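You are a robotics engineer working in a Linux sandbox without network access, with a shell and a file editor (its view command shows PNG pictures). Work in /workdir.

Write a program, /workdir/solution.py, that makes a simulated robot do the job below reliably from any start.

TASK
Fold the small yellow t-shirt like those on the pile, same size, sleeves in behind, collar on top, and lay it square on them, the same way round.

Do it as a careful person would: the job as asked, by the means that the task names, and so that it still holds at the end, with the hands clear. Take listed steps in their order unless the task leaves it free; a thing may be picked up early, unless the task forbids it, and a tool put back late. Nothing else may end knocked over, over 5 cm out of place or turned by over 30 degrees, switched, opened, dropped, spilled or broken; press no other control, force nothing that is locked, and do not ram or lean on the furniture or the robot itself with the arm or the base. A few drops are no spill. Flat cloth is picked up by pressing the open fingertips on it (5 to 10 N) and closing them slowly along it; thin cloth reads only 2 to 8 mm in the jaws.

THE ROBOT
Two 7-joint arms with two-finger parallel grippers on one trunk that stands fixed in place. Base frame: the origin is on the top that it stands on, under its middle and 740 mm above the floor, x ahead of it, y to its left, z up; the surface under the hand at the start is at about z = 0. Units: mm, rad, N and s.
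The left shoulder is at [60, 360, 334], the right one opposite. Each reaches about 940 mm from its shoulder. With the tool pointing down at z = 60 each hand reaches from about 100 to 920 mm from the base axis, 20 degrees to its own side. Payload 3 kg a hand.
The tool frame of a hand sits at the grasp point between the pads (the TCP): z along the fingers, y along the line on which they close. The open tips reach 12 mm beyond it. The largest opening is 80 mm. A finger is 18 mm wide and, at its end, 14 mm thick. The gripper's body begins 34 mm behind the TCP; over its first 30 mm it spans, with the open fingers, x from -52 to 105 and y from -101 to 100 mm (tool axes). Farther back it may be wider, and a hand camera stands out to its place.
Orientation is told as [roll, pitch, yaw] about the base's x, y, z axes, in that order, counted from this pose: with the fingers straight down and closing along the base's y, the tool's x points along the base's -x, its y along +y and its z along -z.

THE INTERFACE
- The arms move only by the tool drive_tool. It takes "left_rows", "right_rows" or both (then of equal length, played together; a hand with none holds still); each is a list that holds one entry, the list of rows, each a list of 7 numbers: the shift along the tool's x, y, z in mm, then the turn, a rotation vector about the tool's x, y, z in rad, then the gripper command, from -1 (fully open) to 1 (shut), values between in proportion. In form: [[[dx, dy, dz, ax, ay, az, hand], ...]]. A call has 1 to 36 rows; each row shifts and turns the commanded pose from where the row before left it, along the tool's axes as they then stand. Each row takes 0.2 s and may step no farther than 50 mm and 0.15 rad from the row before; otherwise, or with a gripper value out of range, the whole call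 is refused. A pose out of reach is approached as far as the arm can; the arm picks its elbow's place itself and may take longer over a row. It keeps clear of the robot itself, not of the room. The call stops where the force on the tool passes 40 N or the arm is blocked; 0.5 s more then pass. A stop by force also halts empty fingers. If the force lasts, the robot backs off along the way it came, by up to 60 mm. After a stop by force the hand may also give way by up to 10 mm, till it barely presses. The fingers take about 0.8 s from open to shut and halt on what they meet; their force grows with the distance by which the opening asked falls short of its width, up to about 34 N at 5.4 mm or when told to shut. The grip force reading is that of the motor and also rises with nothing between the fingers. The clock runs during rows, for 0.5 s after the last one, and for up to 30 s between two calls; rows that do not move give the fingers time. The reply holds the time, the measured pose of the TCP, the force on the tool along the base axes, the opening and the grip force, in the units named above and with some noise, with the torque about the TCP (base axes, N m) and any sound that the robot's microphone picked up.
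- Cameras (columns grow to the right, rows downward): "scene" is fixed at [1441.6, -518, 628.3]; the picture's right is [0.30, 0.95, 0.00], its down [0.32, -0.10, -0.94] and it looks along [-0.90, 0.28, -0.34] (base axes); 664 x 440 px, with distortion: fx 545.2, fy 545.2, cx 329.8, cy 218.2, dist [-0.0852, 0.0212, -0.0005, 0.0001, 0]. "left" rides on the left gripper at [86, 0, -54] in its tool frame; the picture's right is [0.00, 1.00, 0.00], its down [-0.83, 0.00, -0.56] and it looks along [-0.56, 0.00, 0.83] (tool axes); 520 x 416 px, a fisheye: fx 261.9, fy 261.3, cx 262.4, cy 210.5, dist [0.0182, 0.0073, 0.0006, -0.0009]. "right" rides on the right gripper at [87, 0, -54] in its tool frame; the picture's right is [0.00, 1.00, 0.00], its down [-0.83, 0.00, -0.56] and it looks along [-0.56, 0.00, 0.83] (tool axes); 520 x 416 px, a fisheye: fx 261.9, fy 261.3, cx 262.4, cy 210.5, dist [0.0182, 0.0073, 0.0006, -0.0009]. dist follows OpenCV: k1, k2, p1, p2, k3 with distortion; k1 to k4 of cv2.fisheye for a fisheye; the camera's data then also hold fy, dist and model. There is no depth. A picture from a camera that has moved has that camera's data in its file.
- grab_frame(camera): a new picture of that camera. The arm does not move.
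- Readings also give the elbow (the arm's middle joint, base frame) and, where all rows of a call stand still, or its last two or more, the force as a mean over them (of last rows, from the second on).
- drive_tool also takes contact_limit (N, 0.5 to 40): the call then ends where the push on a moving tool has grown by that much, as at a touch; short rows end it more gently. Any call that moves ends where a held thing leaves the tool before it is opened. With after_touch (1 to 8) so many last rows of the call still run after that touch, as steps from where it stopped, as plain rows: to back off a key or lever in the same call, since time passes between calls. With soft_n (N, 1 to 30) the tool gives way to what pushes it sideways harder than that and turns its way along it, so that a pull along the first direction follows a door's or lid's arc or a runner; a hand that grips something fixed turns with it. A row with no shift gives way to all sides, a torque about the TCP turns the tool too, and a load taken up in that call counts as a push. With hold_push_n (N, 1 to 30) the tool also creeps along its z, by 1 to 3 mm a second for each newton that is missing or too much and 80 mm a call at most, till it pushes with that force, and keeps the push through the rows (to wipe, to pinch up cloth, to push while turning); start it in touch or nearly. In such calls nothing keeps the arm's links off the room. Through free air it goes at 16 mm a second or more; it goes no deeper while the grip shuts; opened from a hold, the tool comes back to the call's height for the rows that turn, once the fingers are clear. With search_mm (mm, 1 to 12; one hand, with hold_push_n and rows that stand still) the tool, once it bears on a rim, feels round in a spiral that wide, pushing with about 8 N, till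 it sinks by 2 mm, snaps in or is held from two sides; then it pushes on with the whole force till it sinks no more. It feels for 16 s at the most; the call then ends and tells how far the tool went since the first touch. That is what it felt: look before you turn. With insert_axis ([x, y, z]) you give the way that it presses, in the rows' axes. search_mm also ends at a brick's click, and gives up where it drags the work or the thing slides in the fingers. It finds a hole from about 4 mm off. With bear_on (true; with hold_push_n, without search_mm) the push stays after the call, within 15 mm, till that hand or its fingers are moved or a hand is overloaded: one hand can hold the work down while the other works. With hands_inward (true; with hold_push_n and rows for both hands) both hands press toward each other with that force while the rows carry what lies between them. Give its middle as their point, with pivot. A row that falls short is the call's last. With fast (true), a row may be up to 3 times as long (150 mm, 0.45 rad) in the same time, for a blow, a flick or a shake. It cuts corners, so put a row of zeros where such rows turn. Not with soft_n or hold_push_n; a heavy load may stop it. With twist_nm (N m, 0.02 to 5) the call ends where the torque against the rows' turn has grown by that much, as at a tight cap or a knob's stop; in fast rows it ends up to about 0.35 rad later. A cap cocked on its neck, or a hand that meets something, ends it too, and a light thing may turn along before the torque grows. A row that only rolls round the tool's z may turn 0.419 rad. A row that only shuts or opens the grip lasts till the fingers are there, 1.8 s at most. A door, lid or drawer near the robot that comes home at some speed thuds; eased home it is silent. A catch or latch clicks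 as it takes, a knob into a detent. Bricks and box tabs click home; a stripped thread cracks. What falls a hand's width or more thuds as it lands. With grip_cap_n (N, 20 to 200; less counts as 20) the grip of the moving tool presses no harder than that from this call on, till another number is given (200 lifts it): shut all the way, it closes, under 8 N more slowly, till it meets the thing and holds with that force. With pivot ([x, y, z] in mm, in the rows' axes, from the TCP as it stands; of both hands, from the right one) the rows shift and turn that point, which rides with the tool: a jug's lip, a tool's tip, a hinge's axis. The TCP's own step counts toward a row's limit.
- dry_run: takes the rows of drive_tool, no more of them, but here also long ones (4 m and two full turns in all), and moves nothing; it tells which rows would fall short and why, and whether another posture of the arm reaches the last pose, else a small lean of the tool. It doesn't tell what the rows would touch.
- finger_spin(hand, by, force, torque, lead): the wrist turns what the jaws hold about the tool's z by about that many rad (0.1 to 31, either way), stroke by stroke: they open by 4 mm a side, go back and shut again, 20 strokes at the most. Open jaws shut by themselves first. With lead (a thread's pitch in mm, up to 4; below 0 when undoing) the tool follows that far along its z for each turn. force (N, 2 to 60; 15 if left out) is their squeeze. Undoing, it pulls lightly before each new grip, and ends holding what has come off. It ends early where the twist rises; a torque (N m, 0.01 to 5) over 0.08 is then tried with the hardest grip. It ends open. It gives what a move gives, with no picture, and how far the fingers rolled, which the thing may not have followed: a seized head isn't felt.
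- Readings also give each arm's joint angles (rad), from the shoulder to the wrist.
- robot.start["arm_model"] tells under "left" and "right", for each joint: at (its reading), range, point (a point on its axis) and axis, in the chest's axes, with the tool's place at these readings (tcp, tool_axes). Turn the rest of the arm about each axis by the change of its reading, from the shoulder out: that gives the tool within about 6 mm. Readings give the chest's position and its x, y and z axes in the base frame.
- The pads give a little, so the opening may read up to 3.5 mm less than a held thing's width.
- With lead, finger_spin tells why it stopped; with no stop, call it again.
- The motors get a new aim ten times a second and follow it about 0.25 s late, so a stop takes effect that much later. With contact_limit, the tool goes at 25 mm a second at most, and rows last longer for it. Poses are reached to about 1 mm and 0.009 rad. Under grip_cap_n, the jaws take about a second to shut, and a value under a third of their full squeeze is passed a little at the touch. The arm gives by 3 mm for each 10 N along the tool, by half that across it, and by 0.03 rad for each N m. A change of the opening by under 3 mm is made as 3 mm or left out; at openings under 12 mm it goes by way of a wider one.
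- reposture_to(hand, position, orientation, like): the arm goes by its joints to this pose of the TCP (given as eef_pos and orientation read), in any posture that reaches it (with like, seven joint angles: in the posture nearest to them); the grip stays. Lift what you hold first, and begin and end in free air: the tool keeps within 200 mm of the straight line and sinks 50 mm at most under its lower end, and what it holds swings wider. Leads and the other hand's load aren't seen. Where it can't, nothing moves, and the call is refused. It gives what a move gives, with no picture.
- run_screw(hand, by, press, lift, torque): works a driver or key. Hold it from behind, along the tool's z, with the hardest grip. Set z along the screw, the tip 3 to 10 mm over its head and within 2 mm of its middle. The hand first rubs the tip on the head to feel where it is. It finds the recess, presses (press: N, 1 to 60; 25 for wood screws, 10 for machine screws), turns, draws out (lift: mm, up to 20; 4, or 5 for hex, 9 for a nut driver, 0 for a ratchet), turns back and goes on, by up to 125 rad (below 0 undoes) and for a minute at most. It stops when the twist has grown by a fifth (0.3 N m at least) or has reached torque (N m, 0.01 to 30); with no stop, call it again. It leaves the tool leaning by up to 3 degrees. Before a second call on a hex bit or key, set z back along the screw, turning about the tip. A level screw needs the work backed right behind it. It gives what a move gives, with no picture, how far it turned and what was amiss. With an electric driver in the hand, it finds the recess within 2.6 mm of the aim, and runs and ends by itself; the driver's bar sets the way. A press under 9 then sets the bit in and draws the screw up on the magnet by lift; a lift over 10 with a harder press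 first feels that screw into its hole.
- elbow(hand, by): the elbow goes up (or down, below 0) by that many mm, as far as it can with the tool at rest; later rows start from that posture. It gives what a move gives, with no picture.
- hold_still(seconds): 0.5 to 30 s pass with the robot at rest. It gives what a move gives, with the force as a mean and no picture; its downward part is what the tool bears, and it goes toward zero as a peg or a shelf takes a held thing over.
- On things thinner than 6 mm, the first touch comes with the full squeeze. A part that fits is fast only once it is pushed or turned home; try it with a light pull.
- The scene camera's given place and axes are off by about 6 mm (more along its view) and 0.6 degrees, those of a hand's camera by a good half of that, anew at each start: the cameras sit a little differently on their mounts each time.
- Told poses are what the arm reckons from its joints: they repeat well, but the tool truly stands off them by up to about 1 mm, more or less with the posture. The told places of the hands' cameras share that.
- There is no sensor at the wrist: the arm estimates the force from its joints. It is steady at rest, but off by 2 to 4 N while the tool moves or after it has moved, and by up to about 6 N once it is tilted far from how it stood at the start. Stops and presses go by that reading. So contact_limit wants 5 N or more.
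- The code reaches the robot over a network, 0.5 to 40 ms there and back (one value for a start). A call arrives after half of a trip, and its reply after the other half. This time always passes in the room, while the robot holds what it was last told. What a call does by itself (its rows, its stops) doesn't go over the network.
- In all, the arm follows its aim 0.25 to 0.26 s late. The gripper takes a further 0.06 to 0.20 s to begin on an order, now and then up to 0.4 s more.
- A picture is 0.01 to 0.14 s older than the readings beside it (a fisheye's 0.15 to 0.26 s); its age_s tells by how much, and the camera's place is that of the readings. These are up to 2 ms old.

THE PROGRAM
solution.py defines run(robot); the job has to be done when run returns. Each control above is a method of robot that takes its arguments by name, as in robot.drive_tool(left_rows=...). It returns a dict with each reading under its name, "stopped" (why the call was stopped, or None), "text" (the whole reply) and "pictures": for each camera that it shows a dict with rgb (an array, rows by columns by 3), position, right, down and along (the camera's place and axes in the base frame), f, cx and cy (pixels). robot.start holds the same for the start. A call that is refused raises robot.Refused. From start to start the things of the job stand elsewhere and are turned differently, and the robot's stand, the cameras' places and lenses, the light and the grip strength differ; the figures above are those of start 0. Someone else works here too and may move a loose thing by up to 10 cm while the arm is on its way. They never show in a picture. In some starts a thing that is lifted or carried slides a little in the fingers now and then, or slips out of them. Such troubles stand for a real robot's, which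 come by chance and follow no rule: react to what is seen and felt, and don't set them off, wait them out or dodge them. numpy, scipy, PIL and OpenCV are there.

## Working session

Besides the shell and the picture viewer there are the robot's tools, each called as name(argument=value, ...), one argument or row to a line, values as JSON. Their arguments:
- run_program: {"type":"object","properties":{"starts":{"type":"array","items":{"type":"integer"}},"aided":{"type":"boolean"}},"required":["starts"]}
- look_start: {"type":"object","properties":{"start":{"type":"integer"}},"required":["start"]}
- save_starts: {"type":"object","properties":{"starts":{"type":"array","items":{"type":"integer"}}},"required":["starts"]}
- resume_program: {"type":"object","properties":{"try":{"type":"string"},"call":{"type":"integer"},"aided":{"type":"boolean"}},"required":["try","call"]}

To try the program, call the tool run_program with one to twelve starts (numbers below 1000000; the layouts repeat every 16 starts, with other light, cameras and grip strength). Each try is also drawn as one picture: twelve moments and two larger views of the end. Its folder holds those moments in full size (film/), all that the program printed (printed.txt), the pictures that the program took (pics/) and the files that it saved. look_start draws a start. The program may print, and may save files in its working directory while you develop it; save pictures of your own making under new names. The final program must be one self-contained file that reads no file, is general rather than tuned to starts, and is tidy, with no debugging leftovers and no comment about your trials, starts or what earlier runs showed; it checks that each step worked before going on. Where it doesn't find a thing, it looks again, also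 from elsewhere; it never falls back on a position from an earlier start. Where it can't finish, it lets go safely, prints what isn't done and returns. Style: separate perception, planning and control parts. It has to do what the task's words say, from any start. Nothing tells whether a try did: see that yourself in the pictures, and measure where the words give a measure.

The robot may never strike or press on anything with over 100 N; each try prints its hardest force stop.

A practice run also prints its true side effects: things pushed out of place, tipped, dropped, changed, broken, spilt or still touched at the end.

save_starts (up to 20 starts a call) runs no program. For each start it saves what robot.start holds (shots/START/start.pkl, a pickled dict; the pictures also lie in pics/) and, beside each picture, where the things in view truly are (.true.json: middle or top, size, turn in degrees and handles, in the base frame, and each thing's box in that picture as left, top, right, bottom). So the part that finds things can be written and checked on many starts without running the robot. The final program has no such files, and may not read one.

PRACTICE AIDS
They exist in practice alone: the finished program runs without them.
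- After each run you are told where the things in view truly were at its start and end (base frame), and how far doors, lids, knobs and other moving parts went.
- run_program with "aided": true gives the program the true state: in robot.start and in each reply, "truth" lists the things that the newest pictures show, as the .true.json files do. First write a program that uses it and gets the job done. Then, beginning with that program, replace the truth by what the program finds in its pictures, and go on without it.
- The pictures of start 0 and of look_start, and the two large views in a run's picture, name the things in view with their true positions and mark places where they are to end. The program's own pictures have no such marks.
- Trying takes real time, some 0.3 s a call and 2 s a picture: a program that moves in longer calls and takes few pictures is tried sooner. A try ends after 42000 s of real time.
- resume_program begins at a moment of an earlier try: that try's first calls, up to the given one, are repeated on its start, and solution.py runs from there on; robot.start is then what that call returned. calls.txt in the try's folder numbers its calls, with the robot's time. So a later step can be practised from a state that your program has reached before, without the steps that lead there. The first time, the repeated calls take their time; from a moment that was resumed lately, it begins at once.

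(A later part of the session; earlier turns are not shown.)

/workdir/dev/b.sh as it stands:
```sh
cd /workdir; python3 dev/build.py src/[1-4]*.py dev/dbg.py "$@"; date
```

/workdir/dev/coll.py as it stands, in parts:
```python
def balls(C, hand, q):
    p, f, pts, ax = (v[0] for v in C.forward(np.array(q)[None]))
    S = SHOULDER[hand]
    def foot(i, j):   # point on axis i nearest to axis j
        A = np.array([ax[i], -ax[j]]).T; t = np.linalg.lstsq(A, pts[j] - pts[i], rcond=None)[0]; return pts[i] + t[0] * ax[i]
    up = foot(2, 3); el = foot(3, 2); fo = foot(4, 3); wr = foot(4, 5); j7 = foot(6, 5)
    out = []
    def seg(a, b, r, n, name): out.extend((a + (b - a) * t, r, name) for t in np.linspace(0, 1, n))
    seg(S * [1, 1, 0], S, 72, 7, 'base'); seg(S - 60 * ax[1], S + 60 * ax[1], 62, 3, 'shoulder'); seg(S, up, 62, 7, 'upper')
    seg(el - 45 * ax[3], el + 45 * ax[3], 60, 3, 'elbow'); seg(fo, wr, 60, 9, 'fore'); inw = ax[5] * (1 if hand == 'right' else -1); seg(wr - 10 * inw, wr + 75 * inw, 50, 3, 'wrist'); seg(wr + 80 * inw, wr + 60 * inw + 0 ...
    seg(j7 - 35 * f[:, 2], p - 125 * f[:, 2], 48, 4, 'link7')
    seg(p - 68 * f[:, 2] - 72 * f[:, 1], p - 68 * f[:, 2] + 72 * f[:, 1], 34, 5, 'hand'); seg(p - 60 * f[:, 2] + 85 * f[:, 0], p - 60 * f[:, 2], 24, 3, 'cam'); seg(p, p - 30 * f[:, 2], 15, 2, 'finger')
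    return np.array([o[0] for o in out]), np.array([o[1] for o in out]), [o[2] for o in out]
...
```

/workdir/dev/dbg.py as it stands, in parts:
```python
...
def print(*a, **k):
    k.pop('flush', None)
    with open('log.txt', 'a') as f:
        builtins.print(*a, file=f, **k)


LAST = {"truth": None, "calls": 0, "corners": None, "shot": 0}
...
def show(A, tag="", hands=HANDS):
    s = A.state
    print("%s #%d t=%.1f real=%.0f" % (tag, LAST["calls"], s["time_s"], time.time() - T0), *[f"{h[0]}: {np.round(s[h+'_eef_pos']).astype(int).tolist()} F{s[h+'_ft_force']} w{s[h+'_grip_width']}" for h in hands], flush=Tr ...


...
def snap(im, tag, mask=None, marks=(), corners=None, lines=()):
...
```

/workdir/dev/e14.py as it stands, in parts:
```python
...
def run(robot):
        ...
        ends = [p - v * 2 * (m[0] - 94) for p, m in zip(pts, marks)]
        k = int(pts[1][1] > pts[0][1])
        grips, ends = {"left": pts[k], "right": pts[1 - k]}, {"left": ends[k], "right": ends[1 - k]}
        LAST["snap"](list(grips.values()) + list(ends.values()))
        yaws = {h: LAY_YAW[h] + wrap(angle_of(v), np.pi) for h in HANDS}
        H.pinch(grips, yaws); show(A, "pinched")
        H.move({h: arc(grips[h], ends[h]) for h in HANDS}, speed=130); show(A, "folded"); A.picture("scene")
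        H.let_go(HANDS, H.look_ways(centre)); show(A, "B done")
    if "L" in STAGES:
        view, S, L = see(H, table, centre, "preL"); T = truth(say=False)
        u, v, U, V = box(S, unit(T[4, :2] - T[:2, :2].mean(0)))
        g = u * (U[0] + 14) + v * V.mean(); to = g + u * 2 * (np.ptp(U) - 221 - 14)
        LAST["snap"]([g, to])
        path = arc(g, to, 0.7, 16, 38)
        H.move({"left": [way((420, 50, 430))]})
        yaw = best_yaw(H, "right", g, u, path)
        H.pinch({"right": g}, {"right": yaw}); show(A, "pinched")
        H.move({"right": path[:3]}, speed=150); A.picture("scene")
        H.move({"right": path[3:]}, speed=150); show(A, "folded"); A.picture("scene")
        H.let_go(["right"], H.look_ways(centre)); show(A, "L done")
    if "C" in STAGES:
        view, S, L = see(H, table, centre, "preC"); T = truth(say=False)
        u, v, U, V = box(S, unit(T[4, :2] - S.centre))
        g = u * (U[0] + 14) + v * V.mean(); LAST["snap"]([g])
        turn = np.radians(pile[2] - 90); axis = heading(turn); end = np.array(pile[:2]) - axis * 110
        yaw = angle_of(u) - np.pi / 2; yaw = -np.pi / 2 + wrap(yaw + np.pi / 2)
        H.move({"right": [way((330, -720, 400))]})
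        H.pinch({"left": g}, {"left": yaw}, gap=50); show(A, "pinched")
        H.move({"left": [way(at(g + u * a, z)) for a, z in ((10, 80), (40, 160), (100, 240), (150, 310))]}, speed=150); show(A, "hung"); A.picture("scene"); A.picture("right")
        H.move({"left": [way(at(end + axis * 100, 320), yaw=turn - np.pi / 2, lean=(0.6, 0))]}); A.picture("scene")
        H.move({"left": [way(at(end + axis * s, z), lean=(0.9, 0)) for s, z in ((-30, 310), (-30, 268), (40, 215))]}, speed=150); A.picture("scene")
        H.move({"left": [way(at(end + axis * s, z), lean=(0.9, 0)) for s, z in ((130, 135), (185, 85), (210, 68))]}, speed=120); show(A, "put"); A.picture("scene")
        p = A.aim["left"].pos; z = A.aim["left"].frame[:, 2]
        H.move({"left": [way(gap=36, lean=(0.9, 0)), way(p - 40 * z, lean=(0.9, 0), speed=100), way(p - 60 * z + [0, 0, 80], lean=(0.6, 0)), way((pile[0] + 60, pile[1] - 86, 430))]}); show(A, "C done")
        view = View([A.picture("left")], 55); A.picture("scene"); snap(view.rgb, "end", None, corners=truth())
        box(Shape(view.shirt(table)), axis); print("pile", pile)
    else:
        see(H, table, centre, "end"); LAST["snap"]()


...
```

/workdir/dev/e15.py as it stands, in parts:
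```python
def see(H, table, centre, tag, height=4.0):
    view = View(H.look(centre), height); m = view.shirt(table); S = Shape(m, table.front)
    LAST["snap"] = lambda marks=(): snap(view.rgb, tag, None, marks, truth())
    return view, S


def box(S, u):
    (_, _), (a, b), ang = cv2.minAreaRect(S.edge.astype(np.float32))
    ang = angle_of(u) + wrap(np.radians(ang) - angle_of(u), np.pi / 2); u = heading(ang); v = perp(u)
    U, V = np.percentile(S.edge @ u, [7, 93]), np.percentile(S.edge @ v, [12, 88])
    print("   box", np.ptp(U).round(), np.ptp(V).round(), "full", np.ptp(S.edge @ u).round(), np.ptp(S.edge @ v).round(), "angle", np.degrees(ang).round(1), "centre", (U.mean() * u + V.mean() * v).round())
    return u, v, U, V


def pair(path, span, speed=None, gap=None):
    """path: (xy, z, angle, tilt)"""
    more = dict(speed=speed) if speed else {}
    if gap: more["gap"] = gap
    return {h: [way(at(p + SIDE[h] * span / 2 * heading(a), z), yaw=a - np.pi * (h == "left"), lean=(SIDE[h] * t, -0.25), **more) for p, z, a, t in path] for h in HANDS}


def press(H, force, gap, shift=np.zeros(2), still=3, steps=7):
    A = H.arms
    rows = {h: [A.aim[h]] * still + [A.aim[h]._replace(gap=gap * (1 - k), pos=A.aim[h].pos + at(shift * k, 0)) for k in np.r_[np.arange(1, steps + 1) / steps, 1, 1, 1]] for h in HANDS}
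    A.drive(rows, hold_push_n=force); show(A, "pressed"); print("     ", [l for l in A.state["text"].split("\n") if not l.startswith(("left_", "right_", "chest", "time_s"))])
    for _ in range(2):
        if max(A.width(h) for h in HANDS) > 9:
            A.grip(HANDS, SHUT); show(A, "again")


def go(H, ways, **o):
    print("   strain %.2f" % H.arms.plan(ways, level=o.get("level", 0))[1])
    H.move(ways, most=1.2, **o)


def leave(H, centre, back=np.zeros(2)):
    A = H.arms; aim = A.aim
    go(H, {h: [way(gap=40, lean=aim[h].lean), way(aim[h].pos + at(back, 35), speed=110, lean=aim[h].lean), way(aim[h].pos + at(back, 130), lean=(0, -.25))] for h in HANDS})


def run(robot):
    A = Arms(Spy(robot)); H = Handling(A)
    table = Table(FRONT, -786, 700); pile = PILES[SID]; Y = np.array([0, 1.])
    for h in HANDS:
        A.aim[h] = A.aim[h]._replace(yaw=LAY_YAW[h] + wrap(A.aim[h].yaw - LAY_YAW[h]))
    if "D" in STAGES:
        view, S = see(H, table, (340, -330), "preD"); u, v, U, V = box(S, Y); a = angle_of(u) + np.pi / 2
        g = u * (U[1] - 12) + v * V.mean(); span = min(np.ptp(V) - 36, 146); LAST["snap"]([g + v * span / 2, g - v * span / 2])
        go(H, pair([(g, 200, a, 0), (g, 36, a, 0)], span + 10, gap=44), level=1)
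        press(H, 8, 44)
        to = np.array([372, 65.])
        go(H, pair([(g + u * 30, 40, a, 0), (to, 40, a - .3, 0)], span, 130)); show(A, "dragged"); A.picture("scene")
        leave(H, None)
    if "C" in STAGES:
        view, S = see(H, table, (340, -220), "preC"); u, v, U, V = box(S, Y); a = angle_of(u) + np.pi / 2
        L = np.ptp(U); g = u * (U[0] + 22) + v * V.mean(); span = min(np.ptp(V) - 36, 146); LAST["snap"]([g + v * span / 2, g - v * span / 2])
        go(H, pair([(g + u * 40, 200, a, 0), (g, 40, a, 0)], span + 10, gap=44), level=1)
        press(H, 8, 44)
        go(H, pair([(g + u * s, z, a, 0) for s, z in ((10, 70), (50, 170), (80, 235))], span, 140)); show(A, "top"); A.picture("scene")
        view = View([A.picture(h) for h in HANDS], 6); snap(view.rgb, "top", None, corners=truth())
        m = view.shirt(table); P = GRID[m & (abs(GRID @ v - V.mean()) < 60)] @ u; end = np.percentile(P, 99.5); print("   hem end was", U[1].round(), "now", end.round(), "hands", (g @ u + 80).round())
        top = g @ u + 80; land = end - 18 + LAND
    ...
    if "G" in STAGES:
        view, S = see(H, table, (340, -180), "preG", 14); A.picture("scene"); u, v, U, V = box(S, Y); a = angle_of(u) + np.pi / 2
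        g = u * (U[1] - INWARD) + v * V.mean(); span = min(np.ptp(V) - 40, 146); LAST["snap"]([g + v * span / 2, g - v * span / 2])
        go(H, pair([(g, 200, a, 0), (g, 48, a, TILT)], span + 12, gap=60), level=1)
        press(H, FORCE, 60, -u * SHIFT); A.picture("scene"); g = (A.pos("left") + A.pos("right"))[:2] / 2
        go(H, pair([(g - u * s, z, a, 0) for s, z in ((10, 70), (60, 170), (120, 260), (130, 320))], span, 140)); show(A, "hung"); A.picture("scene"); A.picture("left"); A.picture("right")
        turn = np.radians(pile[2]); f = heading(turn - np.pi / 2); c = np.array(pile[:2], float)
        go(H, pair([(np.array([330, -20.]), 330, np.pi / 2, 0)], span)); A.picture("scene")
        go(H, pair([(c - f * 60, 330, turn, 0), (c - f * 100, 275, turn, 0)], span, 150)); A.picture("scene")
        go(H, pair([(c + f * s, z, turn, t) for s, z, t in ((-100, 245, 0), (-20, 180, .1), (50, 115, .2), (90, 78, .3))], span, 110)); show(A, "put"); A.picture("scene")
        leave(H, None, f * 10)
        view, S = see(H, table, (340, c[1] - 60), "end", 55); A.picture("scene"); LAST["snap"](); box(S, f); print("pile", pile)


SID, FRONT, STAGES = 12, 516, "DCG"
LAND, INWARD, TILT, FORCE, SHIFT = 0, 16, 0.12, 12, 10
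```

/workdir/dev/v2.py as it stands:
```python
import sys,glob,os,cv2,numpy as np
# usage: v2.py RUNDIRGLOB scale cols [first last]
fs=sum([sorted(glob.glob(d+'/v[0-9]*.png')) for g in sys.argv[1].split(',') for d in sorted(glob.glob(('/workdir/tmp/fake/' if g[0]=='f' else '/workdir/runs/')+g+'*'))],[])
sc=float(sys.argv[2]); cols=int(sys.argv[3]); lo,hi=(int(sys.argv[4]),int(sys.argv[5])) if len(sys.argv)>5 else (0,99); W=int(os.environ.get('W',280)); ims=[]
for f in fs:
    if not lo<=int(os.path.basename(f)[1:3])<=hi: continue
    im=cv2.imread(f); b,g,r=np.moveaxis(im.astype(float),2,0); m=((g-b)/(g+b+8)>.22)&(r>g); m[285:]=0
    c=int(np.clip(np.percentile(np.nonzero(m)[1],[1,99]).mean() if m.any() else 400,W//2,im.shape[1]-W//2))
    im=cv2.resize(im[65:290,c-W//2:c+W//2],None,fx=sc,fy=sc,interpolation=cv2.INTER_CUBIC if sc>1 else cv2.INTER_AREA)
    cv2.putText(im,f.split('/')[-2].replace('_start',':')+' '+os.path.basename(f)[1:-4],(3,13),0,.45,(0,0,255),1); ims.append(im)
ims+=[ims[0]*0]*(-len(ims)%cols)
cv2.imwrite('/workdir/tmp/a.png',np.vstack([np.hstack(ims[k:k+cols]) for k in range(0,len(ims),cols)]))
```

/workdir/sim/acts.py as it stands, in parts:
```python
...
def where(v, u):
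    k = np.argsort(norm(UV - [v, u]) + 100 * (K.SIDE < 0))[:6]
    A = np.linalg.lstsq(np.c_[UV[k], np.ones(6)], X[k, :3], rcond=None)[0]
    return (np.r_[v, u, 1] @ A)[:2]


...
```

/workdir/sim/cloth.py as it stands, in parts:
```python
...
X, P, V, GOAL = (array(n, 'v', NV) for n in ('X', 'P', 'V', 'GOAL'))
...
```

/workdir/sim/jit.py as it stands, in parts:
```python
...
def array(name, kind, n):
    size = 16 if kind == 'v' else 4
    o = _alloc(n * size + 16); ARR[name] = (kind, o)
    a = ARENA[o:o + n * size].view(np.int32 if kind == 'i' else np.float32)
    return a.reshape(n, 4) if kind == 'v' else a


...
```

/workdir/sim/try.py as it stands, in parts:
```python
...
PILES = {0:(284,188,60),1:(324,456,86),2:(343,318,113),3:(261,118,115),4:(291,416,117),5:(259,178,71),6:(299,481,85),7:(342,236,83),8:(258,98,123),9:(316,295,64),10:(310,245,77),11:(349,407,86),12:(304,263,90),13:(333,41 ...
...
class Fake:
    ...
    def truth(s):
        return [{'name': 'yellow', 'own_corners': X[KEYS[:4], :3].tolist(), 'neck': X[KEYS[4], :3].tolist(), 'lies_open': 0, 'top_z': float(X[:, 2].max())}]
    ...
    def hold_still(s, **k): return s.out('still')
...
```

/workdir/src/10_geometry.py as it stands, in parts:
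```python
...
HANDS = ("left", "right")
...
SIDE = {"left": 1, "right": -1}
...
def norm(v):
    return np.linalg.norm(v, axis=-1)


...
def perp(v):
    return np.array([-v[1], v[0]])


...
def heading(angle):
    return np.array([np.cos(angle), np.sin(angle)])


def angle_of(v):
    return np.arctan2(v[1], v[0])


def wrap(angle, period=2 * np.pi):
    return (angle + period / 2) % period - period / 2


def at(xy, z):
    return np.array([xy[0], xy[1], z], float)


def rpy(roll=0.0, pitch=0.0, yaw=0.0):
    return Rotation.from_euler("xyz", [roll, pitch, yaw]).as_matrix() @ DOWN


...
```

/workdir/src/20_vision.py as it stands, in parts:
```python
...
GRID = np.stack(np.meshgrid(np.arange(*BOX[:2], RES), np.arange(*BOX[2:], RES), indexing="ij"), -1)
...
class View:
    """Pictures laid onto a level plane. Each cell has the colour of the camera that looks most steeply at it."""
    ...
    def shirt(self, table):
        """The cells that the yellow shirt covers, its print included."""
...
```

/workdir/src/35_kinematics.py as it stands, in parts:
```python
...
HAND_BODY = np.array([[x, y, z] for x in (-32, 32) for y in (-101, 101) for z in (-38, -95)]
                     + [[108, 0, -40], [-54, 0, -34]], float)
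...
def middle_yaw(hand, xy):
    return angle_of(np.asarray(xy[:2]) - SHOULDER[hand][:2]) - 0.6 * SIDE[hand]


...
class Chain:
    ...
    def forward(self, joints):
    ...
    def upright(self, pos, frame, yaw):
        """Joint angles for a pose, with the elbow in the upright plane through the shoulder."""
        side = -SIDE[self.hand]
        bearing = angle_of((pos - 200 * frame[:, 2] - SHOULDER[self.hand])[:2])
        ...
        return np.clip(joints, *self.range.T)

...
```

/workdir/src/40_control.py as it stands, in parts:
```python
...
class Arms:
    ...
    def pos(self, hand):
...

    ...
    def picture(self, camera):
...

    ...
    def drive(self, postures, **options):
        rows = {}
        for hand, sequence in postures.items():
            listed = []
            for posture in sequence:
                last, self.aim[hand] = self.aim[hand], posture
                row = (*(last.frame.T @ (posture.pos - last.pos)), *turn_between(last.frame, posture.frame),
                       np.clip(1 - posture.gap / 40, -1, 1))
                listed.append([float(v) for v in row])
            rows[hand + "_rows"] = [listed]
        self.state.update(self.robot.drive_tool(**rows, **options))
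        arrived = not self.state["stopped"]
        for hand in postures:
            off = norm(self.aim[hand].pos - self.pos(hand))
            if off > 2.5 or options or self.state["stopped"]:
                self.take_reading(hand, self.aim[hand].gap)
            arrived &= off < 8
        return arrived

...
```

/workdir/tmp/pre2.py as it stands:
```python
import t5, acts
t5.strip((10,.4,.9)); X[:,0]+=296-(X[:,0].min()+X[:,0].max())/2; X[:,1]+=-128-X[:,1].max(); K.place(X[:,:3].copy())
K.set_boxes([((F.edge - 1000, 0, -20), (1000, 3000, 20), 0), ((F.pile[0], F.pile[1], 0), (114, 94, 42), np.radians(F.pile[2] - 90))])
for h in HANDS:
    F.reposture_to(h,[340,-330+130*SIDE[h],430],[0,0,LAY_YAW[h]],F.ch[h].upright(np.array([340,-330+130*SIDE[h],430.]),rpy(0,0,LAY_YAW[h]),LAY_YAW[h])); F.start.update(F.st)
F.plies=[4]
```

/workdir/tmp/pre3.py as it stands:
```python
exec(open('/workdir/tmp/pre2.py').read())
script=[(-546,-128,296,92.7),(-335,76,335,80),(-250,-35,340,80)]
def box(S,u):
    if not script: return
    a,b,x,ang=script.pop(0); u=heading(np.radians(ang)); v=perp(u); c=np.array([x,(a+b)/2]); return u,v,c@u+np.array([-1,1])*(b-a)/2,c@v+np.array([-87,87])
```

View /workdir/tmp/a.png

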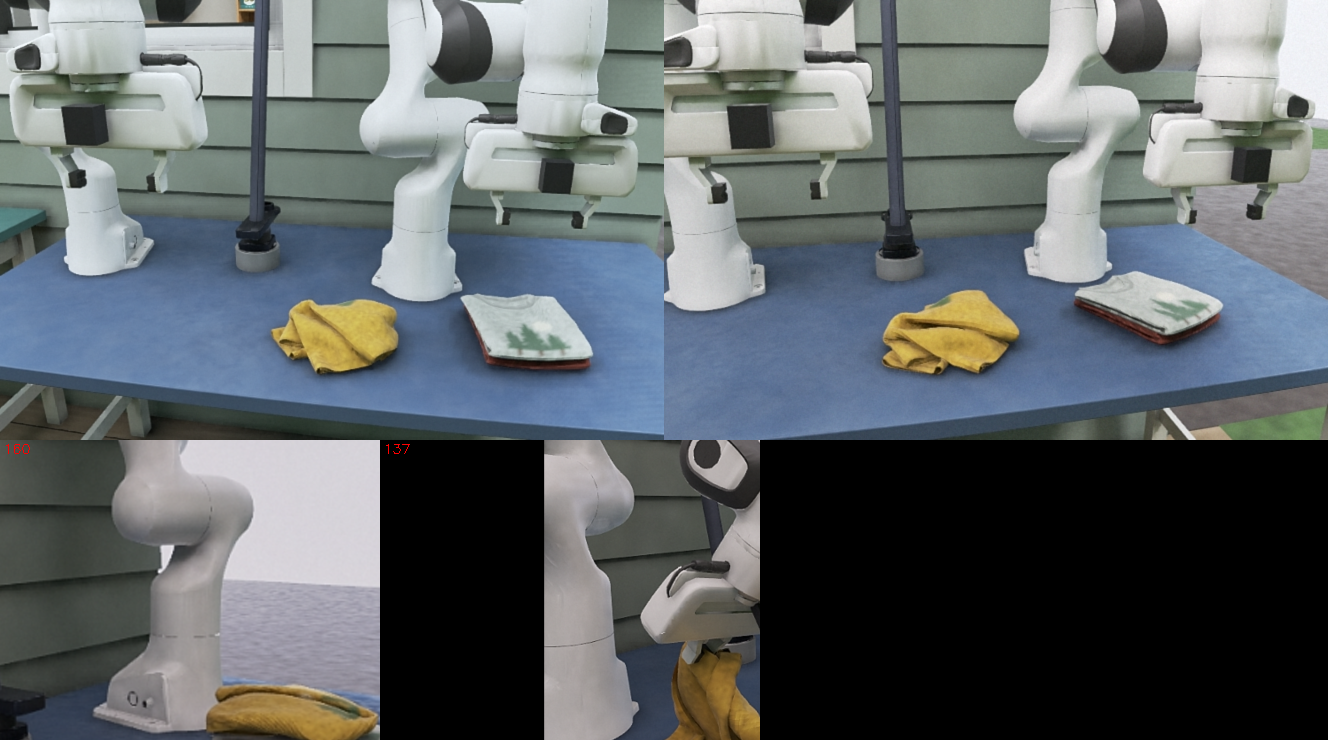

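```bash
cd /workdir; sed -i "s/seg(S \* \[1, 1, 0\], S, 72, 7, 'base')/seg(S * [1, 1, 0], S, 63, 9, 'base')/" dev/coll.py; cat > tmp/pu.py <<'E'
exec(open('/workdir/tmp/pr.py').read().split("def options")[0])
def opts(h,p,ang,z,c,offs,top=60):
    res=[]; f=heading(ang-np.pi/2); d=heading(ang)*SIDE[h]
    for off in offs:
      for cam in (1,-1):
        yaw=ang+off-np.pi*((h=='left')==(cam>0)); mid=middle_yaw(h,p); yaw=mid+wrap(yaw-mid)
        for lean in (-.3,0,.3,.6,.9,1.2):
          for t in (-.3,0,.25,.45,.65,.9,1.2):
            if np.hypot(lean,t)>1.45: continue
            R=Rotation.from_rotvec(np.cross([0,0,1],at(d*lean+f*t,0))).as_matrix()@rpy(yaw=yaw); pos=at(p,z)
            cs=pos+np.vstack([HAND_BODY,HAND_BODY[:8]*[1,.5,1]])@R.T
            if (cs[:,2]-np.where((abs((cs[:,:2]-c)@f)<118)&(abs((cs[:,:2]-c)@d)<98),top,5)).min()<0: continue
            q=C[h].upright(pos,R,yaw); x,ff,pts,ax=C[h].forward(q[None])
            if norm(x[0]-pos)>4 or Rotation.from_matrix(ff[0].T@R).magnitude()>.03 or np.minimum(q-C[h].range[:,0],C[h].range[:,1]-q).min()<.04 or q[3]<.55 or pts[0,3,0]<-150: continue
            b,r,n=balls(C[h],h,q); m=np.array([k in ('wrist','link7','hand','cam','finger') for k in n]); o=np.array([k in ('base','shoulder') for k in n])
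            own=min((norm(b[m][:,None]-b[o][None])-r[m][:,None]-r[o][None]).min(),(norm(b[:,:2]-[-15,0])-r-np.where(b[:,2]<150,45,20)).min())
            if own>5: res.append((cam,lean,t,b,r,own,off))
    return res
def best(c,s,ang,z,offs=(0,),cams=None,half=68):
    mid=c+heading(ang-np.pi/2)*s; d=heading(ang); Lo=opts('left',mid+d*half,ang,z,c,offs); Ro=opts('right',mid-d*half,ang,z,c,offs); top=(-99,'L%d R%d'%(len(Lo),len(Ro)))
    for l in Lo:
        for r in Ro:
            if cams and (l[0],r[0])!=cams: continue
            k=min((norm(l[3][:,None]-r[3][None])-l[4][:,None]-r[4][None]).min(),l[5],r[5]); k=min(k,40)-3*(abs(l[1])+abs(r[1])+abs(l[2])+abs(r[2]))
            if k>top[0]: top=(k,' '.join('%s%.1f t%.2f y%.1f'%('oi'[e[0]<0],e[1],e[2],e[6]) for e in (l,r)))
    return '%3d %-33s'%top
if __name__=='__main__':
  for k in (14,12,2,4,13,1,6,15):
    x,y,a=PILES[k]; a=np.radians(a); c=np.array([x,y])
    builtins.print('%2d'%k,best(c,-76,a,85),'|',best(c,-76,a,110),'| v',best(c,-80,a,85,(np.pi/2,)),'| S3',best(c,-95,a,265),flush=True)
E
time python3 tmp/pu.py
```

```text
14  36 o0.6 t0.45 y0.0 o0.0 t0.00 y0.0   |  36 o0.0 t0.65 y0.0 o0.3 t0.00 y0.0   | v  34 o0.3 t0.65 y1.6 i0.9 t0.00 y1.6   | S3  37 o0.0 t0.65 y0.0 o0.3 t0.00 y0.0  
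12  36 o0.3 t0.65 y0.0 o0.3 t0.00 y0.0   |  36 o0.3 t0.65 y0.0 o0.3 t0.00 y0.0   | v  34 o0.3 t0.65 y1.6 i0.9 t0.00 y1.6   | S3  37 o0.0 t0.65 y0.0 o0.3 t0.00 y0.0  
 2  36 o0.3 t0.65 y0.0 o0.0 t-0.30 y0.0  |  37 o0.0 t0.65 y0.0 o0.3 t0.00 y0.0   | v  34 o0.3 t0.65 y1.6 i0.9 t0.00 y1.6   | S3  37 o0.0 t0.45 y0.0 o0.3 t0.00 y0.0  
 4  34 o0.9 t0.45 y0.0 o0.3 t-0.30 y0.0  |  33 o0.9 t0.45 y0.0 o0.3 t0.45 y0.0   | v  33 o0.0 t0.90 y1.6 i0.9 t-0.30 y1.6  | S3  34 o0.0 t0.90 y0.0 o0.6 t0.45 y0.0  
13  29 o0.3 t0.65 y0.0 o0.3 t0.65 y0.0   |  37 o0.3 t0.00 y0.0 o0.0 t0.65 y0.0   | v  33 o0.3 t-0.30 y1.6 i0.6 t0.90 y1.6  | S3  36 o0.3 t0.00 y0.0 o0.0 t0.90 y0.0  
 1  35 o0.3 t0.25 y0.0 o0.3 t0.65 y0.0   |  35 o0.3 t0.25 y0.0 o0.3 t0.65 y0.0   | v  34 o0.6 t0.00 y1.6 o0.9 t-0.30 y1.6  | S3  34 o0.0 t0.25 y0.0 o0.3 t1.20 y0.0  
 6  25 o0.3 t0.65 y0.0 o0.3 t0.65 y0.0   |  24 o0.3 t0.65 y0.0 o0.3 t0.65 y0.0   | v  33 o0.6 t-0.30 y1.6 i0.3 t0.90 y1.6  | S3  34 o0.0 t0.25 y0.0 o0.3 t1.20 y0.0  
15 -16 o0.0 t0.45 y0.0 o0.9 t0.45 y0.0   | -22 o-0.3 t0.65 y0.0 o0.9 t0.45 y0.0  | v  -4 o-0.3 t0.00 y1.6 i0.9 t0.65 y1.6  | S3  11 o0.0 t1.20 y0.0 o0.6 t0.90 y0.0  
real	0m13.697s
user	0m13.557s
sys	0m0.142s
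```

```bash
cd /workdir; python3 - <<'E'
p='dev/e15.py'; s=open(p).read()
a=s.index("        go(H, pair([(c - f * 60, 330"); b=s.index("        view, S = see(H, table, (340, c[1] - 60)")
s=s[:a]+'''        go(H, pair([(c - f * 40, 330, turn, .4), (c - f * 85, 285, turn, .6)], span, 120)); A.picture("scene")
        go(H, pair([(c + f * s, z, turn, t) for s, z, t in ((-85, 250, .5), (-20, 195, .1), (45, 135, -.3), (80, 100, -.55))], span, 70)); show(A, "put"); A.picture("scene")
        leave(H, None, -f * 15)
'''+s[b:]
open(p,'w').write(s)
E
bash dev/b.sh dev/e15.py; cd sim; time LAYERS=1 python3 try.py 12 0 "exec(open('/workdir/tmp/pre3.py').read())" 2>&1 | tail -20; cat ../tmp/fake/f0_start12/log.txt | grep -v truth | tail -12
```

```text
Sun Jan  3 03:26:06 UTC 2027
call 1 reposture [ 340 -200  430] [ 521. -205.  339.] ['clear -64 Llink7-Rfore']
call 36 drive [219. 330. 285.] [219. 196. 285.] ['clear 7 Lown']
call 38 drive [384. 330. 100.] [384. 196. 100.] ['clear 8 Lown']
calls 45 time 73 real 6
   strain 0.44
pressed #26 t=52.2 real=4 l: [287, -54, 16] F[0.3, -0.6, -0.5] w4.0 r: [405, -76, 16] F[-0.6, 0.8, 0.4] w4.0
      ['']
   strain 0.25
hung #28 t=55.3 real=4 l: [258, -181, 320] F[2.3, 0.0, 0.6] w4.0 r: [390, -205, 320] F[-1.9, 0.7, -0.0] w4.0
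   strain 0.29
   strain 0.40
   strain 1.13
put #36 t=67.8 real=6 l: [384, 330, 100] F[0.5, -2.2, -0.7] w4.0 r: [384, 196, 100] F[-0.2, 2.4, -0.5] w4.0
   strain 1.15
   ~ elbow left t 72.82000000000008 [0.2, -0.9, -0.0, 2.6, -0.1, 1.5, -1.4]
pile (304, 263, 90)
real	0m7.114s
user	0m7.133s
sys	0m0.162s
```

resume_program(
  try="017_start12",
  call=105,
  aided=true,
)

```text
start 12: the program crashed; ended at 205 s after 11 calls; force stops 2, the hardest at 40 N; side effects: none; picture: runs/018_start12/film.png
truly, at the start (base frame, mm): small yellow t-shirt middle [258.0, 17.0, 22.0], its own corners (two of the hem, then the upper outer ends) [[305.0, 46.0, 3.0], [255.0, 11.0, 2.0], [218.0, 74.0, 1.0], [316.0, -92.0, 2.0]], the middle of its top edge [217.0, -24.0, 2.0], 22% lying open; folded white t-shirt middle [304.0, 263.0, 31.0], turned 90.0 degrees; folded red t-shirt middle [294.0, 272.0, 10.0], turned 87.0 degrees
truly, at the end (base frame, mm): small yellow t-shirt middle [316.0, -122.0, 8.0], its own corners (two of the hem, then the upper outer ends) [[342.0, 98.0, 8.0], [418.0, 82.0, 26.0], [325.0, -237.0, 19.0], [298.0, -237.0, 7.0]], the middle of its top edge [274.0, -317.0, 2.0], 52% lying open
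Traceback (most recent call last):
  File "solution.py", line 883, in run
    go(H, pair([(g + u * 40, 200, a, 0), (g, 40, a, 0)], span + 10, gap=44), level=1)
    ~~^^^^^^^^^^^^^^^^^^^^^^^^^^^^^^^^^^^^^^^^^^^^^^^^^^^^^^^^^^^^^^^^^^^^^^^^^^^^^^^
  File "solution.py", line 859, in go
    H.move(ways, most=1.2, **o)
    ~~~~~~^^^^^^^^^^^^^^^^^^^^^
  File "solution.py", line 614, in move
    raise Trouble("a move fell short: %s" % self.arms.state["stopped"])
<run_path>.Trouble: a move fell short: None
```

```bash
cd /workdir; cat runs/018_start12/log.txt; ls runs/018_start12/pics | grep png; tail -12 runs/018_start12/calls.txt; python3 dev/v2.py 018 1.3 3
```

```text
   box 417.0 173.0 full 428.0 175.0 angle 92.7 centre [ 296. -337.]
   truth [[239, -128, 8], [338, -126, 12], [352, -454, 18], [327, -464, 7]] neck [333, -547, 2] open 0.51 top 37.0
   strain 0.35
   !! #4 stopped in row 9 (right hand): the held thing left the tool; the commanded pose is now the measured one [214.0, -146.9, 17.2] [351.3, -137.6, 19.4]
pressed #4 t=190.3 real=1709 l: [214, -147, 17] F[-0.1, -0.5, 2.6] w5.9 r: [351, -138, 19] F[-1.2, -1.7, 0.2] w5.1
      ["left joints allow a turn about the tool's z of: [5.76, -1.222]", "right joints allow a turn about the tool's z of: [5.236, -1.745]", 'stops so far: 2, the hardest at 40 N', 'stopped in row 9 (right hand): the held thing left the tool; the commanded pose is now the measured one']
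   strain 0.47
dragged #5 t=194.0 real=1760 l: [306, 82, 39] F[-0.7, -0.3, -1.2] w3.4 r: [437, 48, 39] F[-0.6, -0.4, -1.4] w3.6
   strain 0.23
   box 382.0 175.0 full 408.0 180.0 angle 72.6 centre [ 313. -128.]
   truth [[342, 98, 8], [418, 82, 26], [325, -237, 19], [298, -237, 7]] neck [274, -317, 2] open 0.52 top 35.0
   strain 1.15
   !! short #11 {'left': ([191.0, -267.0, 40.0], [196.0, -250.0, 109.0], [1.4, 0.5, -0.0, 1.9, 0.2, 0.7, 0.9]), 'right': ([334.0, -311.0, 40.0], [339.0, -295.0, 106.0], [0.8, 0.2, -0.7, 2.6, 0.4, 1.2, -3.1])}
       ["left hand out of reach, approached as far as the arm can: row 19 (row 19: the arm would meet the robot's body; short by 3.0 mm and 0.017 rad)", "left joints allow a turn about the tool's z of: [0.0, -1.396]", "right joints allow a turn about the tool's z of: [4.014, -0.524]", 'stops so far: 2, the hardest at 40 N']
130_right.png
131_left.png
132_right.png
137_scene.png
140_left.png
141_right.png
105 181.7 s grab_frame
106 181.7 s grab_frame
107 181.7 s grab_frame
108 186.6 s drive_tool
109 190.3 s drive_tool
110 194.0 s drive_tool
111 194.0 s grab_frame
112 195.7 s drive_tool
113 199.3 s drive_tool
114 199.3 s grab_frame
115 199.4 s grab_frame
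116 204.6 s drive_tool
```

View /workdir/tmp/a.png

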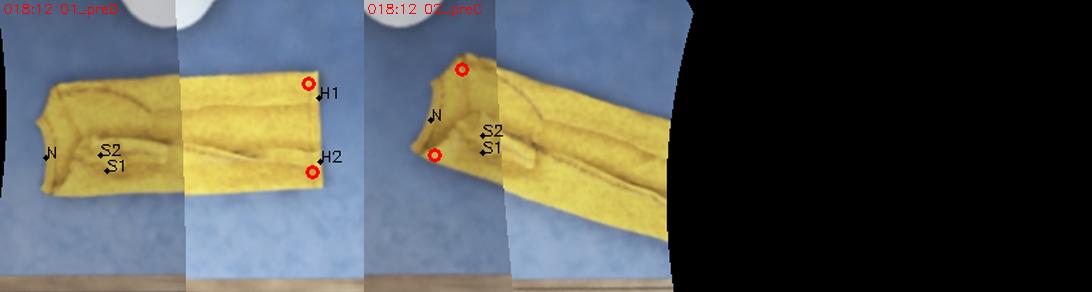

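```bash
cd /workdir; python3 - <<'E'
p='dev/e15.py'; s=open(p).read()
a=s.index('    if "C" in STAGES:')
s=s[:a]+'''    if "H" in STAGES:
        view, S = see(H, table, (340, -330), "preH"); u, v, U, V = box(S, Y); a = angle_of(u) + np.pi / 2
        g = u * (U[1] - 16) + v * V.mean(); span = min(np.ptp(V) - 36, 146); LAST["snap"]([g + v * span / 2, g - v * span / 2])
        go(H, pair([(g, 200, a, 0), (g, 36, a, 0)], span + 10, gap=56), level=1)
        press(H, 14, 56)
        b = np.radians(165); u = heading(b - np.pi / 2); c = np.array([350, -320.])
        go(H, pair([(g - Y * 10, 70, a, 0), (g - Y * 60 + [20, 0], 220, a - .1, 0), (c + u * 90, 380, b, 0), (c + u * 40, 465, b, 0)], span, 150)); show(A, "hung"); A.picture("scene"); truth(A)
        A.robot.hold_still(seconds=1); A.picture("scene"); A.picture("right")
        go(H, pair([(c + u * s, z, b, 0) for s, z in ((10, 440), (5, 405), (90, 325), (185, 225))], span, 130)); A.picture("scene")
        go(H, pair([(c + u * s, z, b, 0) for s, z in ((130, 175), (65, 110), (25, 62), (10, 38))], span, 130)); show(A, "folded"); A.picture("scene")
        leave(H, None)
        view, S = see(H, table, (340, -220), "afterH", 12); A.picture("scene"); LAST["snap"](); box(S, u)
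'''+s[a:]
s=s.replace('"DCG"','"H"')
open(p,'w').write(s)
E
bash dev/b.sh dev/e15.py; cd sim; LAYERS=1 python3 try.py 12 0 "exec(open('/workdir/tmp/pre3.py').read())" 2>&1 | tail -8; cat ../tmp/fake/f0_start12/log.txt | grep -v truth | tail -12
```

```text
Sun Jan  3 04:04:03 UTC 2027
call 1 reposture [ 340 -200  430] [ 521. -205.  339.] ['clear -64 Llink7-Rfore']
calls 20 time 29 real 3
   strain 0.53
pressed #4 t=14.1 real=2 l: [216, -148, 19] F[1.6, 0.6, 0.2] w8.0 r: [351, -141, 16] F[-2.1, -0.3, 0.7] w4.0
      ['']
   strain 0.36
hung #5 t=18.1 real=2 l: [294, -264, 465] F[1.4, -0.5, 0.2] w8.0 r: [427, -299, 465] F[-1.8, 0.8, 0.0] w4.0
   strain 0.10
   strain 0.05
folded #12 t=24.5 real=3 l: [286, -292, 38] F[1.6, -1.3, 0.3] w8.0 r: [419, -328, 38] F[-2.0, 0.9, 0.7] w4.0
   strain 0.07
```

resume_program(
  try="017_start12",
  call=105,
  aided=true,
)

```text
start 12: the program crashed; ended at 201 s after 5 calls; force stops 0; side effects: child tee is still touched; picture: runs/019_start12/film.png
truly, at the start (base frame, mm): small yellow t-shirt middle [258.0, 17.0, 22.0], its own corners (two of the hem, then the upper outer ends) [[305.0, 46.0, 3.0], [255.0, 11.0, 2.0], [218.0, 74.0, 1.0], [316.0, -92.0, 2.0]], the middle of its top edge [217.0, -24.0, 2.0], 22% lying open; folded white t-shirt middle [304.0, 263.0, 31.0], turned 90.0 degrees; folded red t-shirt middle [294.0, 272.0, 10.0], turned 87.0 degrees
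truly, at the end (base frame, mm): small yellow t-shirt middle [368.0, -308.0, 257.0], its own corners (two of the hem, then the upper outer ends) [[318.0, -266.0, 472.0], [411.0, -294.0, 458.0], [403.0, -346.0, 120.0], [362.0, -304.0, 146.0]], the middle of its top edge [368.0, -314.0, 54.0], 11% lying open
Traceback (most recent call last):
  File "solution.py", line 886, in run
    go(H, pair([(g - Y * 10, 70, a, 0), (g - Y * 60 + [20, 0], 220, a - .1, 0), (c + u * 90, 380, b, 0), (c + u * 40, 465, b, 0)], span, 150)); show(A, "hung"); A.picture("scene"); truth(A)
    ~~^^^^^^^^^^^^^^^^^^^^^^^^^^^^^^^^^^^^^^^^^^^^^^^^^^^^^^^^^^^^^^^^^^^^^^^^^^^^^^^^^^^^^^^^^^^^^^^^^^^^^^^^^^^^^^^^^^^^^^^^^^^^^^^^^^^^^^^^
  File "solution.py", line 859, in go
    H.move(ways, most=1.2, **o)
    ~~~~~~^^^^^^^^^^^^^^^^^^^^^
  File "solution.py", line 614, in move
    raise Trouble("a move fell short: %s" % self.arms.state["stopped"])
<run_path>.Trouble: a move fell short: None
```

```bash
cd /workdir; cat runs/019_start12/log.txt; tail -5 runs/019_start12/calls.txt; ls runs/019_start12/film
```

```text
   box 418.0 172.0 full 429.0 175.0 angle 93.3 centre [ 296. -337.]
   truth [[239, -128, 8], [338, -126, 12], [352, -454, 18], [327, -464, 7]] neck [333, -547, 2] open 0.51 top 37.0
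   strain 0.31
pressed #4 t=196.8 real=161 l: [215, -152, 16] F[0.7, -0.8, 14.5] w5.5 r: [349, -142, 18] F[-0.6, -5.0, 16.3] w7.8
      ["left joints allow a turn about the tool's z of: [4.363, -1.222]", "right joints allow a turn about the tool's z of: [5.411, -1.745]", 'stops so far: 2, the hardest at 40 N']
   strain 0.36
   !! short #5 {'left': ([295.0, -264.0, 465.0], [294.0, -267.0, 457.0], [1.1, 0.0, 0.2, 1.9, -0.8, 0.6, 1.5]), 'right': ([426.0, -299.0, 465.0], [423.0, -302.0, 458.0], [0.3, -0.4, -0.2, 2.2, 0.1, 1.7, -2.7])}
       ["left joints allow a turn about the tool's z of: [5.061, -0.524]", "right joints allow a turn about the tool's z of: [5.061, -1.047]", 'stops so far: 2, the hardest at 40 N']
106 181.7 s grab_frame
107 181.7 s grab_frame
108 186.5 s drive_tool
109 196.8 s drive_tool
110 201.0 s drive_tool
00_182s.png
01_182s.png
02_182s.png
03_197s.png
04_197s.png
05_197s.png
06_197s.png
07_197s.png
08_197s.png
09_201s.png
10_201s.png
11_201s.png
```

View /workdir/runs/019_start12/film.png

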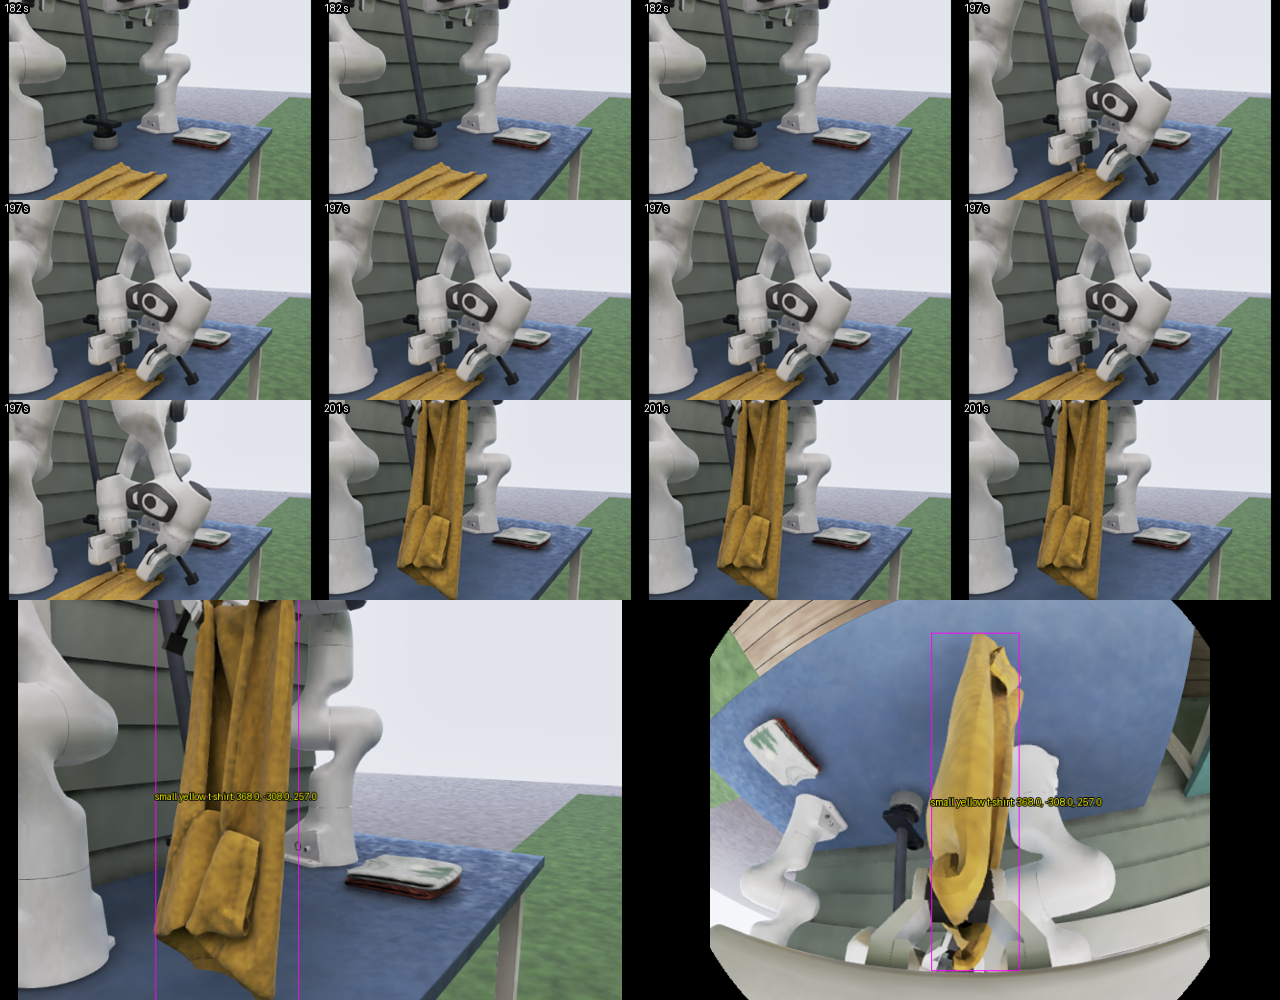

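```bash
cd /workdir; sed -i 's/arrived &= off < 8/arrived \&= off < 14/' src/40_control.py; python3 - <<'E'
p='dev/e15.py'; s=open(p).read()
a=s.index('    if "D" in STAGES:'); b=s.index('SID, FRONT, STAGES')
s=s[:a]+'''    if "L" in STAGES:
        view, S = see(H, table, (340, -330), "preL"); u, v, U, V = box(S, Y); a = angle_of(u) + np.pi / 2
        g = u * (U[1] - 16) + v * V.mean(); span = min(np.ptp(V) - 36, 146); LAST["snap"]([g + v * span / 2, g - v * span / 2])
        go(H, pair([(g, 200, a, 0), (g, 36, a, 0)], span + 10, gap=50), level=1)
        press(H, 10, 50)
        b = np.radians(172); u = heading(b - np.pi / 2); c = np.array([385, -110.])
        go(H, pair([(g + u * 15, 60, a, 0), ((g + c) / 2 + u * 25, 140, (a + b) / 2, 0), (c, 205, b, 0)], span, 130)); show(A, "top"); A.picture("scene")
        view = View([A.picture(h) for h in HANDS], 6); snap(view.rgb, "top", None, corners=truth())
        m = view.shirt(table); P = GRID[m & (abs((GRID - c) @ perp(u)) < 80)] @ u; end = np.percentile(P, .3); print("   end", end.round(), "hands", (c @ u).round())
        run_ = np.clip(c @ u - end - 22 - 16, 120, 230)
        go(H, pair([(c - u * run_ * s, z, b, 0) for s, z in ((.35, 165), (.7, 105), (.92, 58), (1, 38))], span, 130)); show(A, "folded"); A.picture("scene")
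        leave(H, None)
    if "S" in STAGES:
        view, S = see(H, table, (340, -220), "preS", 14); A.picture("scene"); u, v, U, V = box(S, Y); a = angle_of(u) + np.pi / 2
        g = u * (U[1] - 14) + v * V.mean(); span = min(np.ptp(V) - 40, 146); LAST["snap"]([g + v * span / 2, g - v * span / 2])
        go(H, pair([(g, 200, a, 0), (g, 48, a, 0)], span + 12, gap=56), level=1)
        press(H, 10, 56); A.picture("scene"); g = (A.pos("left") + A.pos("right"))[:2] / 2
        go(H, pair([(g - u * s, z, a, 0) for s, z in ((5, 70), (50, 170), (110, 260), (120, 320))], span, 140)); show(A, "hung"); A.picture("scene"); A.picture("right")
        turn = np.radians(pile[2]); f = heading(turn - np.pi / 2); c = np.array(pile[:2], float)
        go(H, pair([(np.array([330, -20.]), 330, np.pi / 2, 0)], span)); A.picture("scene")
        go(H, pair([(c - f * 40, 330, turn, .4), (c - f * 100, 300, turn, .7)], span, 120)); A.picture("scene"); A.picture("right")
        go(H, pair([(c + f * s, z, turn, .7) for s, z in ((-90, 270), (-50, 225), (0, 180))], span, 100)); A.picture("scene"); A.picture("right")
        go(H, pair([(c + f * s, z, turn, .7) for s, z in ((60, 120), (95, 80), (108, 68))], span, 100)); show(A, "put"); A.picture("scene")
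        leave(H, None, f * 30)
        view, S = see(H, table, (380, c[1] - 60), "end", 55); A.picture("scene"); LAST["snap"](); box(S, f); print("pile", pile)


'''+s[b:]
s=s.replace('516, "H"','516, "LS"').replace("still=3, steps=7","still=2, steps=4").replace("/ steps, 1, 1, 1]","/ steps]").replace("""; print("     ", [l for l in A.state["text"].split("\\n") if not l.startswith(("left_", "right_", "chest", "time_s"))])""","")
open(p,'w').write(s)
p='tmp/pre3.py'; s=open(p).read()
s=s.replace("(-335,76,335,80),(-250,-35,340,80)","(-330,-110,365,82)")
open(p,'w').write(s)
E
bash dev/b.sh dev/e15.py; cd sim; LAYERS=1 python3 try.py 12 0 "exec(open('/workdir/tmp/pre3.py').read())" 2>&1 | tail -8; cat ../tmp/fake/f0_start12/log.txt | grep -v truth | tail -32
```

```text
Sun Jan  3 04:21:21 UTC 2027
Traceback (most recent call last):
  File "/workdir/sim/try.py", line 114, in <module>
    run(F); say('calls', F.n, 'time %.0f real %.0f' % (F.st['time_s'], time.time() - t0))
    ~~~^^^
  File "<string>", line 896, in run
  File "<string>", line 828, in see
  File "<string>", line 176, in __init__
AttributeError: 'NoneType' object has no attribute 'astype'
   strain 0.53
pressed #4 t=12.7 real=2 l: [216, -148, 19] F[1.6, 0.6, 0.2] w8.0 r: [351, -141, 16] F[-2.1, -0.3, 0.7] w4.0
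   strain 0.28
top #5 t=15.1 real=2 l: [317, -100, 205] F[1.5, -0.2, 0.2] w8.0 r: [453, -120, 205] F[-1.9, 0.6, 0.0] w4.0
   end -325.0 hands -55.0
   strain 0.18
folded #9 t=18.2 real=3 l: [285, -328, 38] F[1.7, -0.5, 0.3] w8.0 r: [421, -347, 38] F[-1.8, -0.6, -0.1] w4.0
   strain 0.11
   ~ elbow left t 24.27999999999972 [1.0, -0.1, 0.0, 1.9, 0.1, 1.3, -0.6]
   strain 0.11
pressed #18 t=31.3 real=4 l: [312, -116, 12] F[0.8, -0.5, -0.8] w0.0 r: [433, -133, 12] F[-0.1, -0.4, 0.5] w0.0
   strain 0.29
hung #20 t=34.6 real=4 l: [289, -234, 320] F[-0.9, 0.3, 0.6] w0.0 r: [422, -252, 320] F[0.2, -0.3, -0.7] w0.0
   strain 0.17
   strain 0.41
   strain 0.57
   strain 0.79
put #31 t=47.7 real=4 l: [412, 330, 68] F[0.2, -0.0, -0.7] w0.0 r: [412, 196, 68] F[-0.2, 0.1, 0.4] w0.0
   strain 0.34
   ~ elbow right t 52.599999999999184 [0.9, -0.0, 0.0, 1.8, 0.1, 1.4, -0.7]
```

resume_program(
  try="017_start12",
  call=105,
  aided=true,
)

```text
start 12: the program crashed; ended at 229 s after 24 calls; force stops 0; side effects: child tee is still touched; picture: runs/020_start12/film.png
truly, at the start (base frame, mm): small yellow t-shirt middle [258.0, 17.0, 22.0], its own corners (two of the hem, then the upper outer ends) [[305.0, 46.0, 3.0], [255.0, 11.0, 2.0], [218.0, 74.0, 1.0], [316.0, -92.0, 2.0]], the middle of its top edge [217.0, -24.0, 2.0], 22% lying open; folded white t-shirt middle [304.0, 263.0, 31.0], turned 90.0 degrees; folded red t-shirt middle [294.0, 272.0, 10.0], turned 87.0 degrees
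truly, at the end (base frame, mm): small yellow t-shirt middle [327.0, -39.0, 240.0], its own corners (two of the hem, then the upper outer ends) [[315.0, -16.0, 167.0], [293.0, -126.0, 196.0], [302.0, -106.0, 151.0], [332.0, -33.0, 193.0]], the middle of its top edge [362.0, -21.0, 106.0], 10% lying open; folded white t-shirt middle [304.0, 268.0, 31.0], turned 92.0 degrees; folded red t-shirt middle [293.0, 274.0, 10.0], turned 89.0 degrees
Traceback (most recent call last):
  File "solution.py", line 892, in run
    go(H, pair([(c - f * 40, 330, turn, .4), (c - f * 100, 300, turn, .7)], span, 120)); A.picture("scene"); A.picture("right")
    ~~^^^^^^^^^^^^^^^^^^^^^^^^^^^^^^^^^^^^^^^^^^^^^^^^^^^^^^^^^^^^^^^^^^^^^^^^^^^^^^^^^
  File "solution.py", line 859, in go
    H.move(ways, most=1.2, **o)
    ~~~~~~^^^^^^^^^^^^^^^^^^^^^
  File "solution.py", line 613, in move
    if not self.arms.move(ways, **options):
           ~~~~~~~~~~~~~~^^^^^^^^^^^^^^^^^
  File "solution.py", line 548, in move
    raise Trouble("the arms cannot follow the way safely")
<run_path>.Trouble: the arms cannot follow the way safely
```

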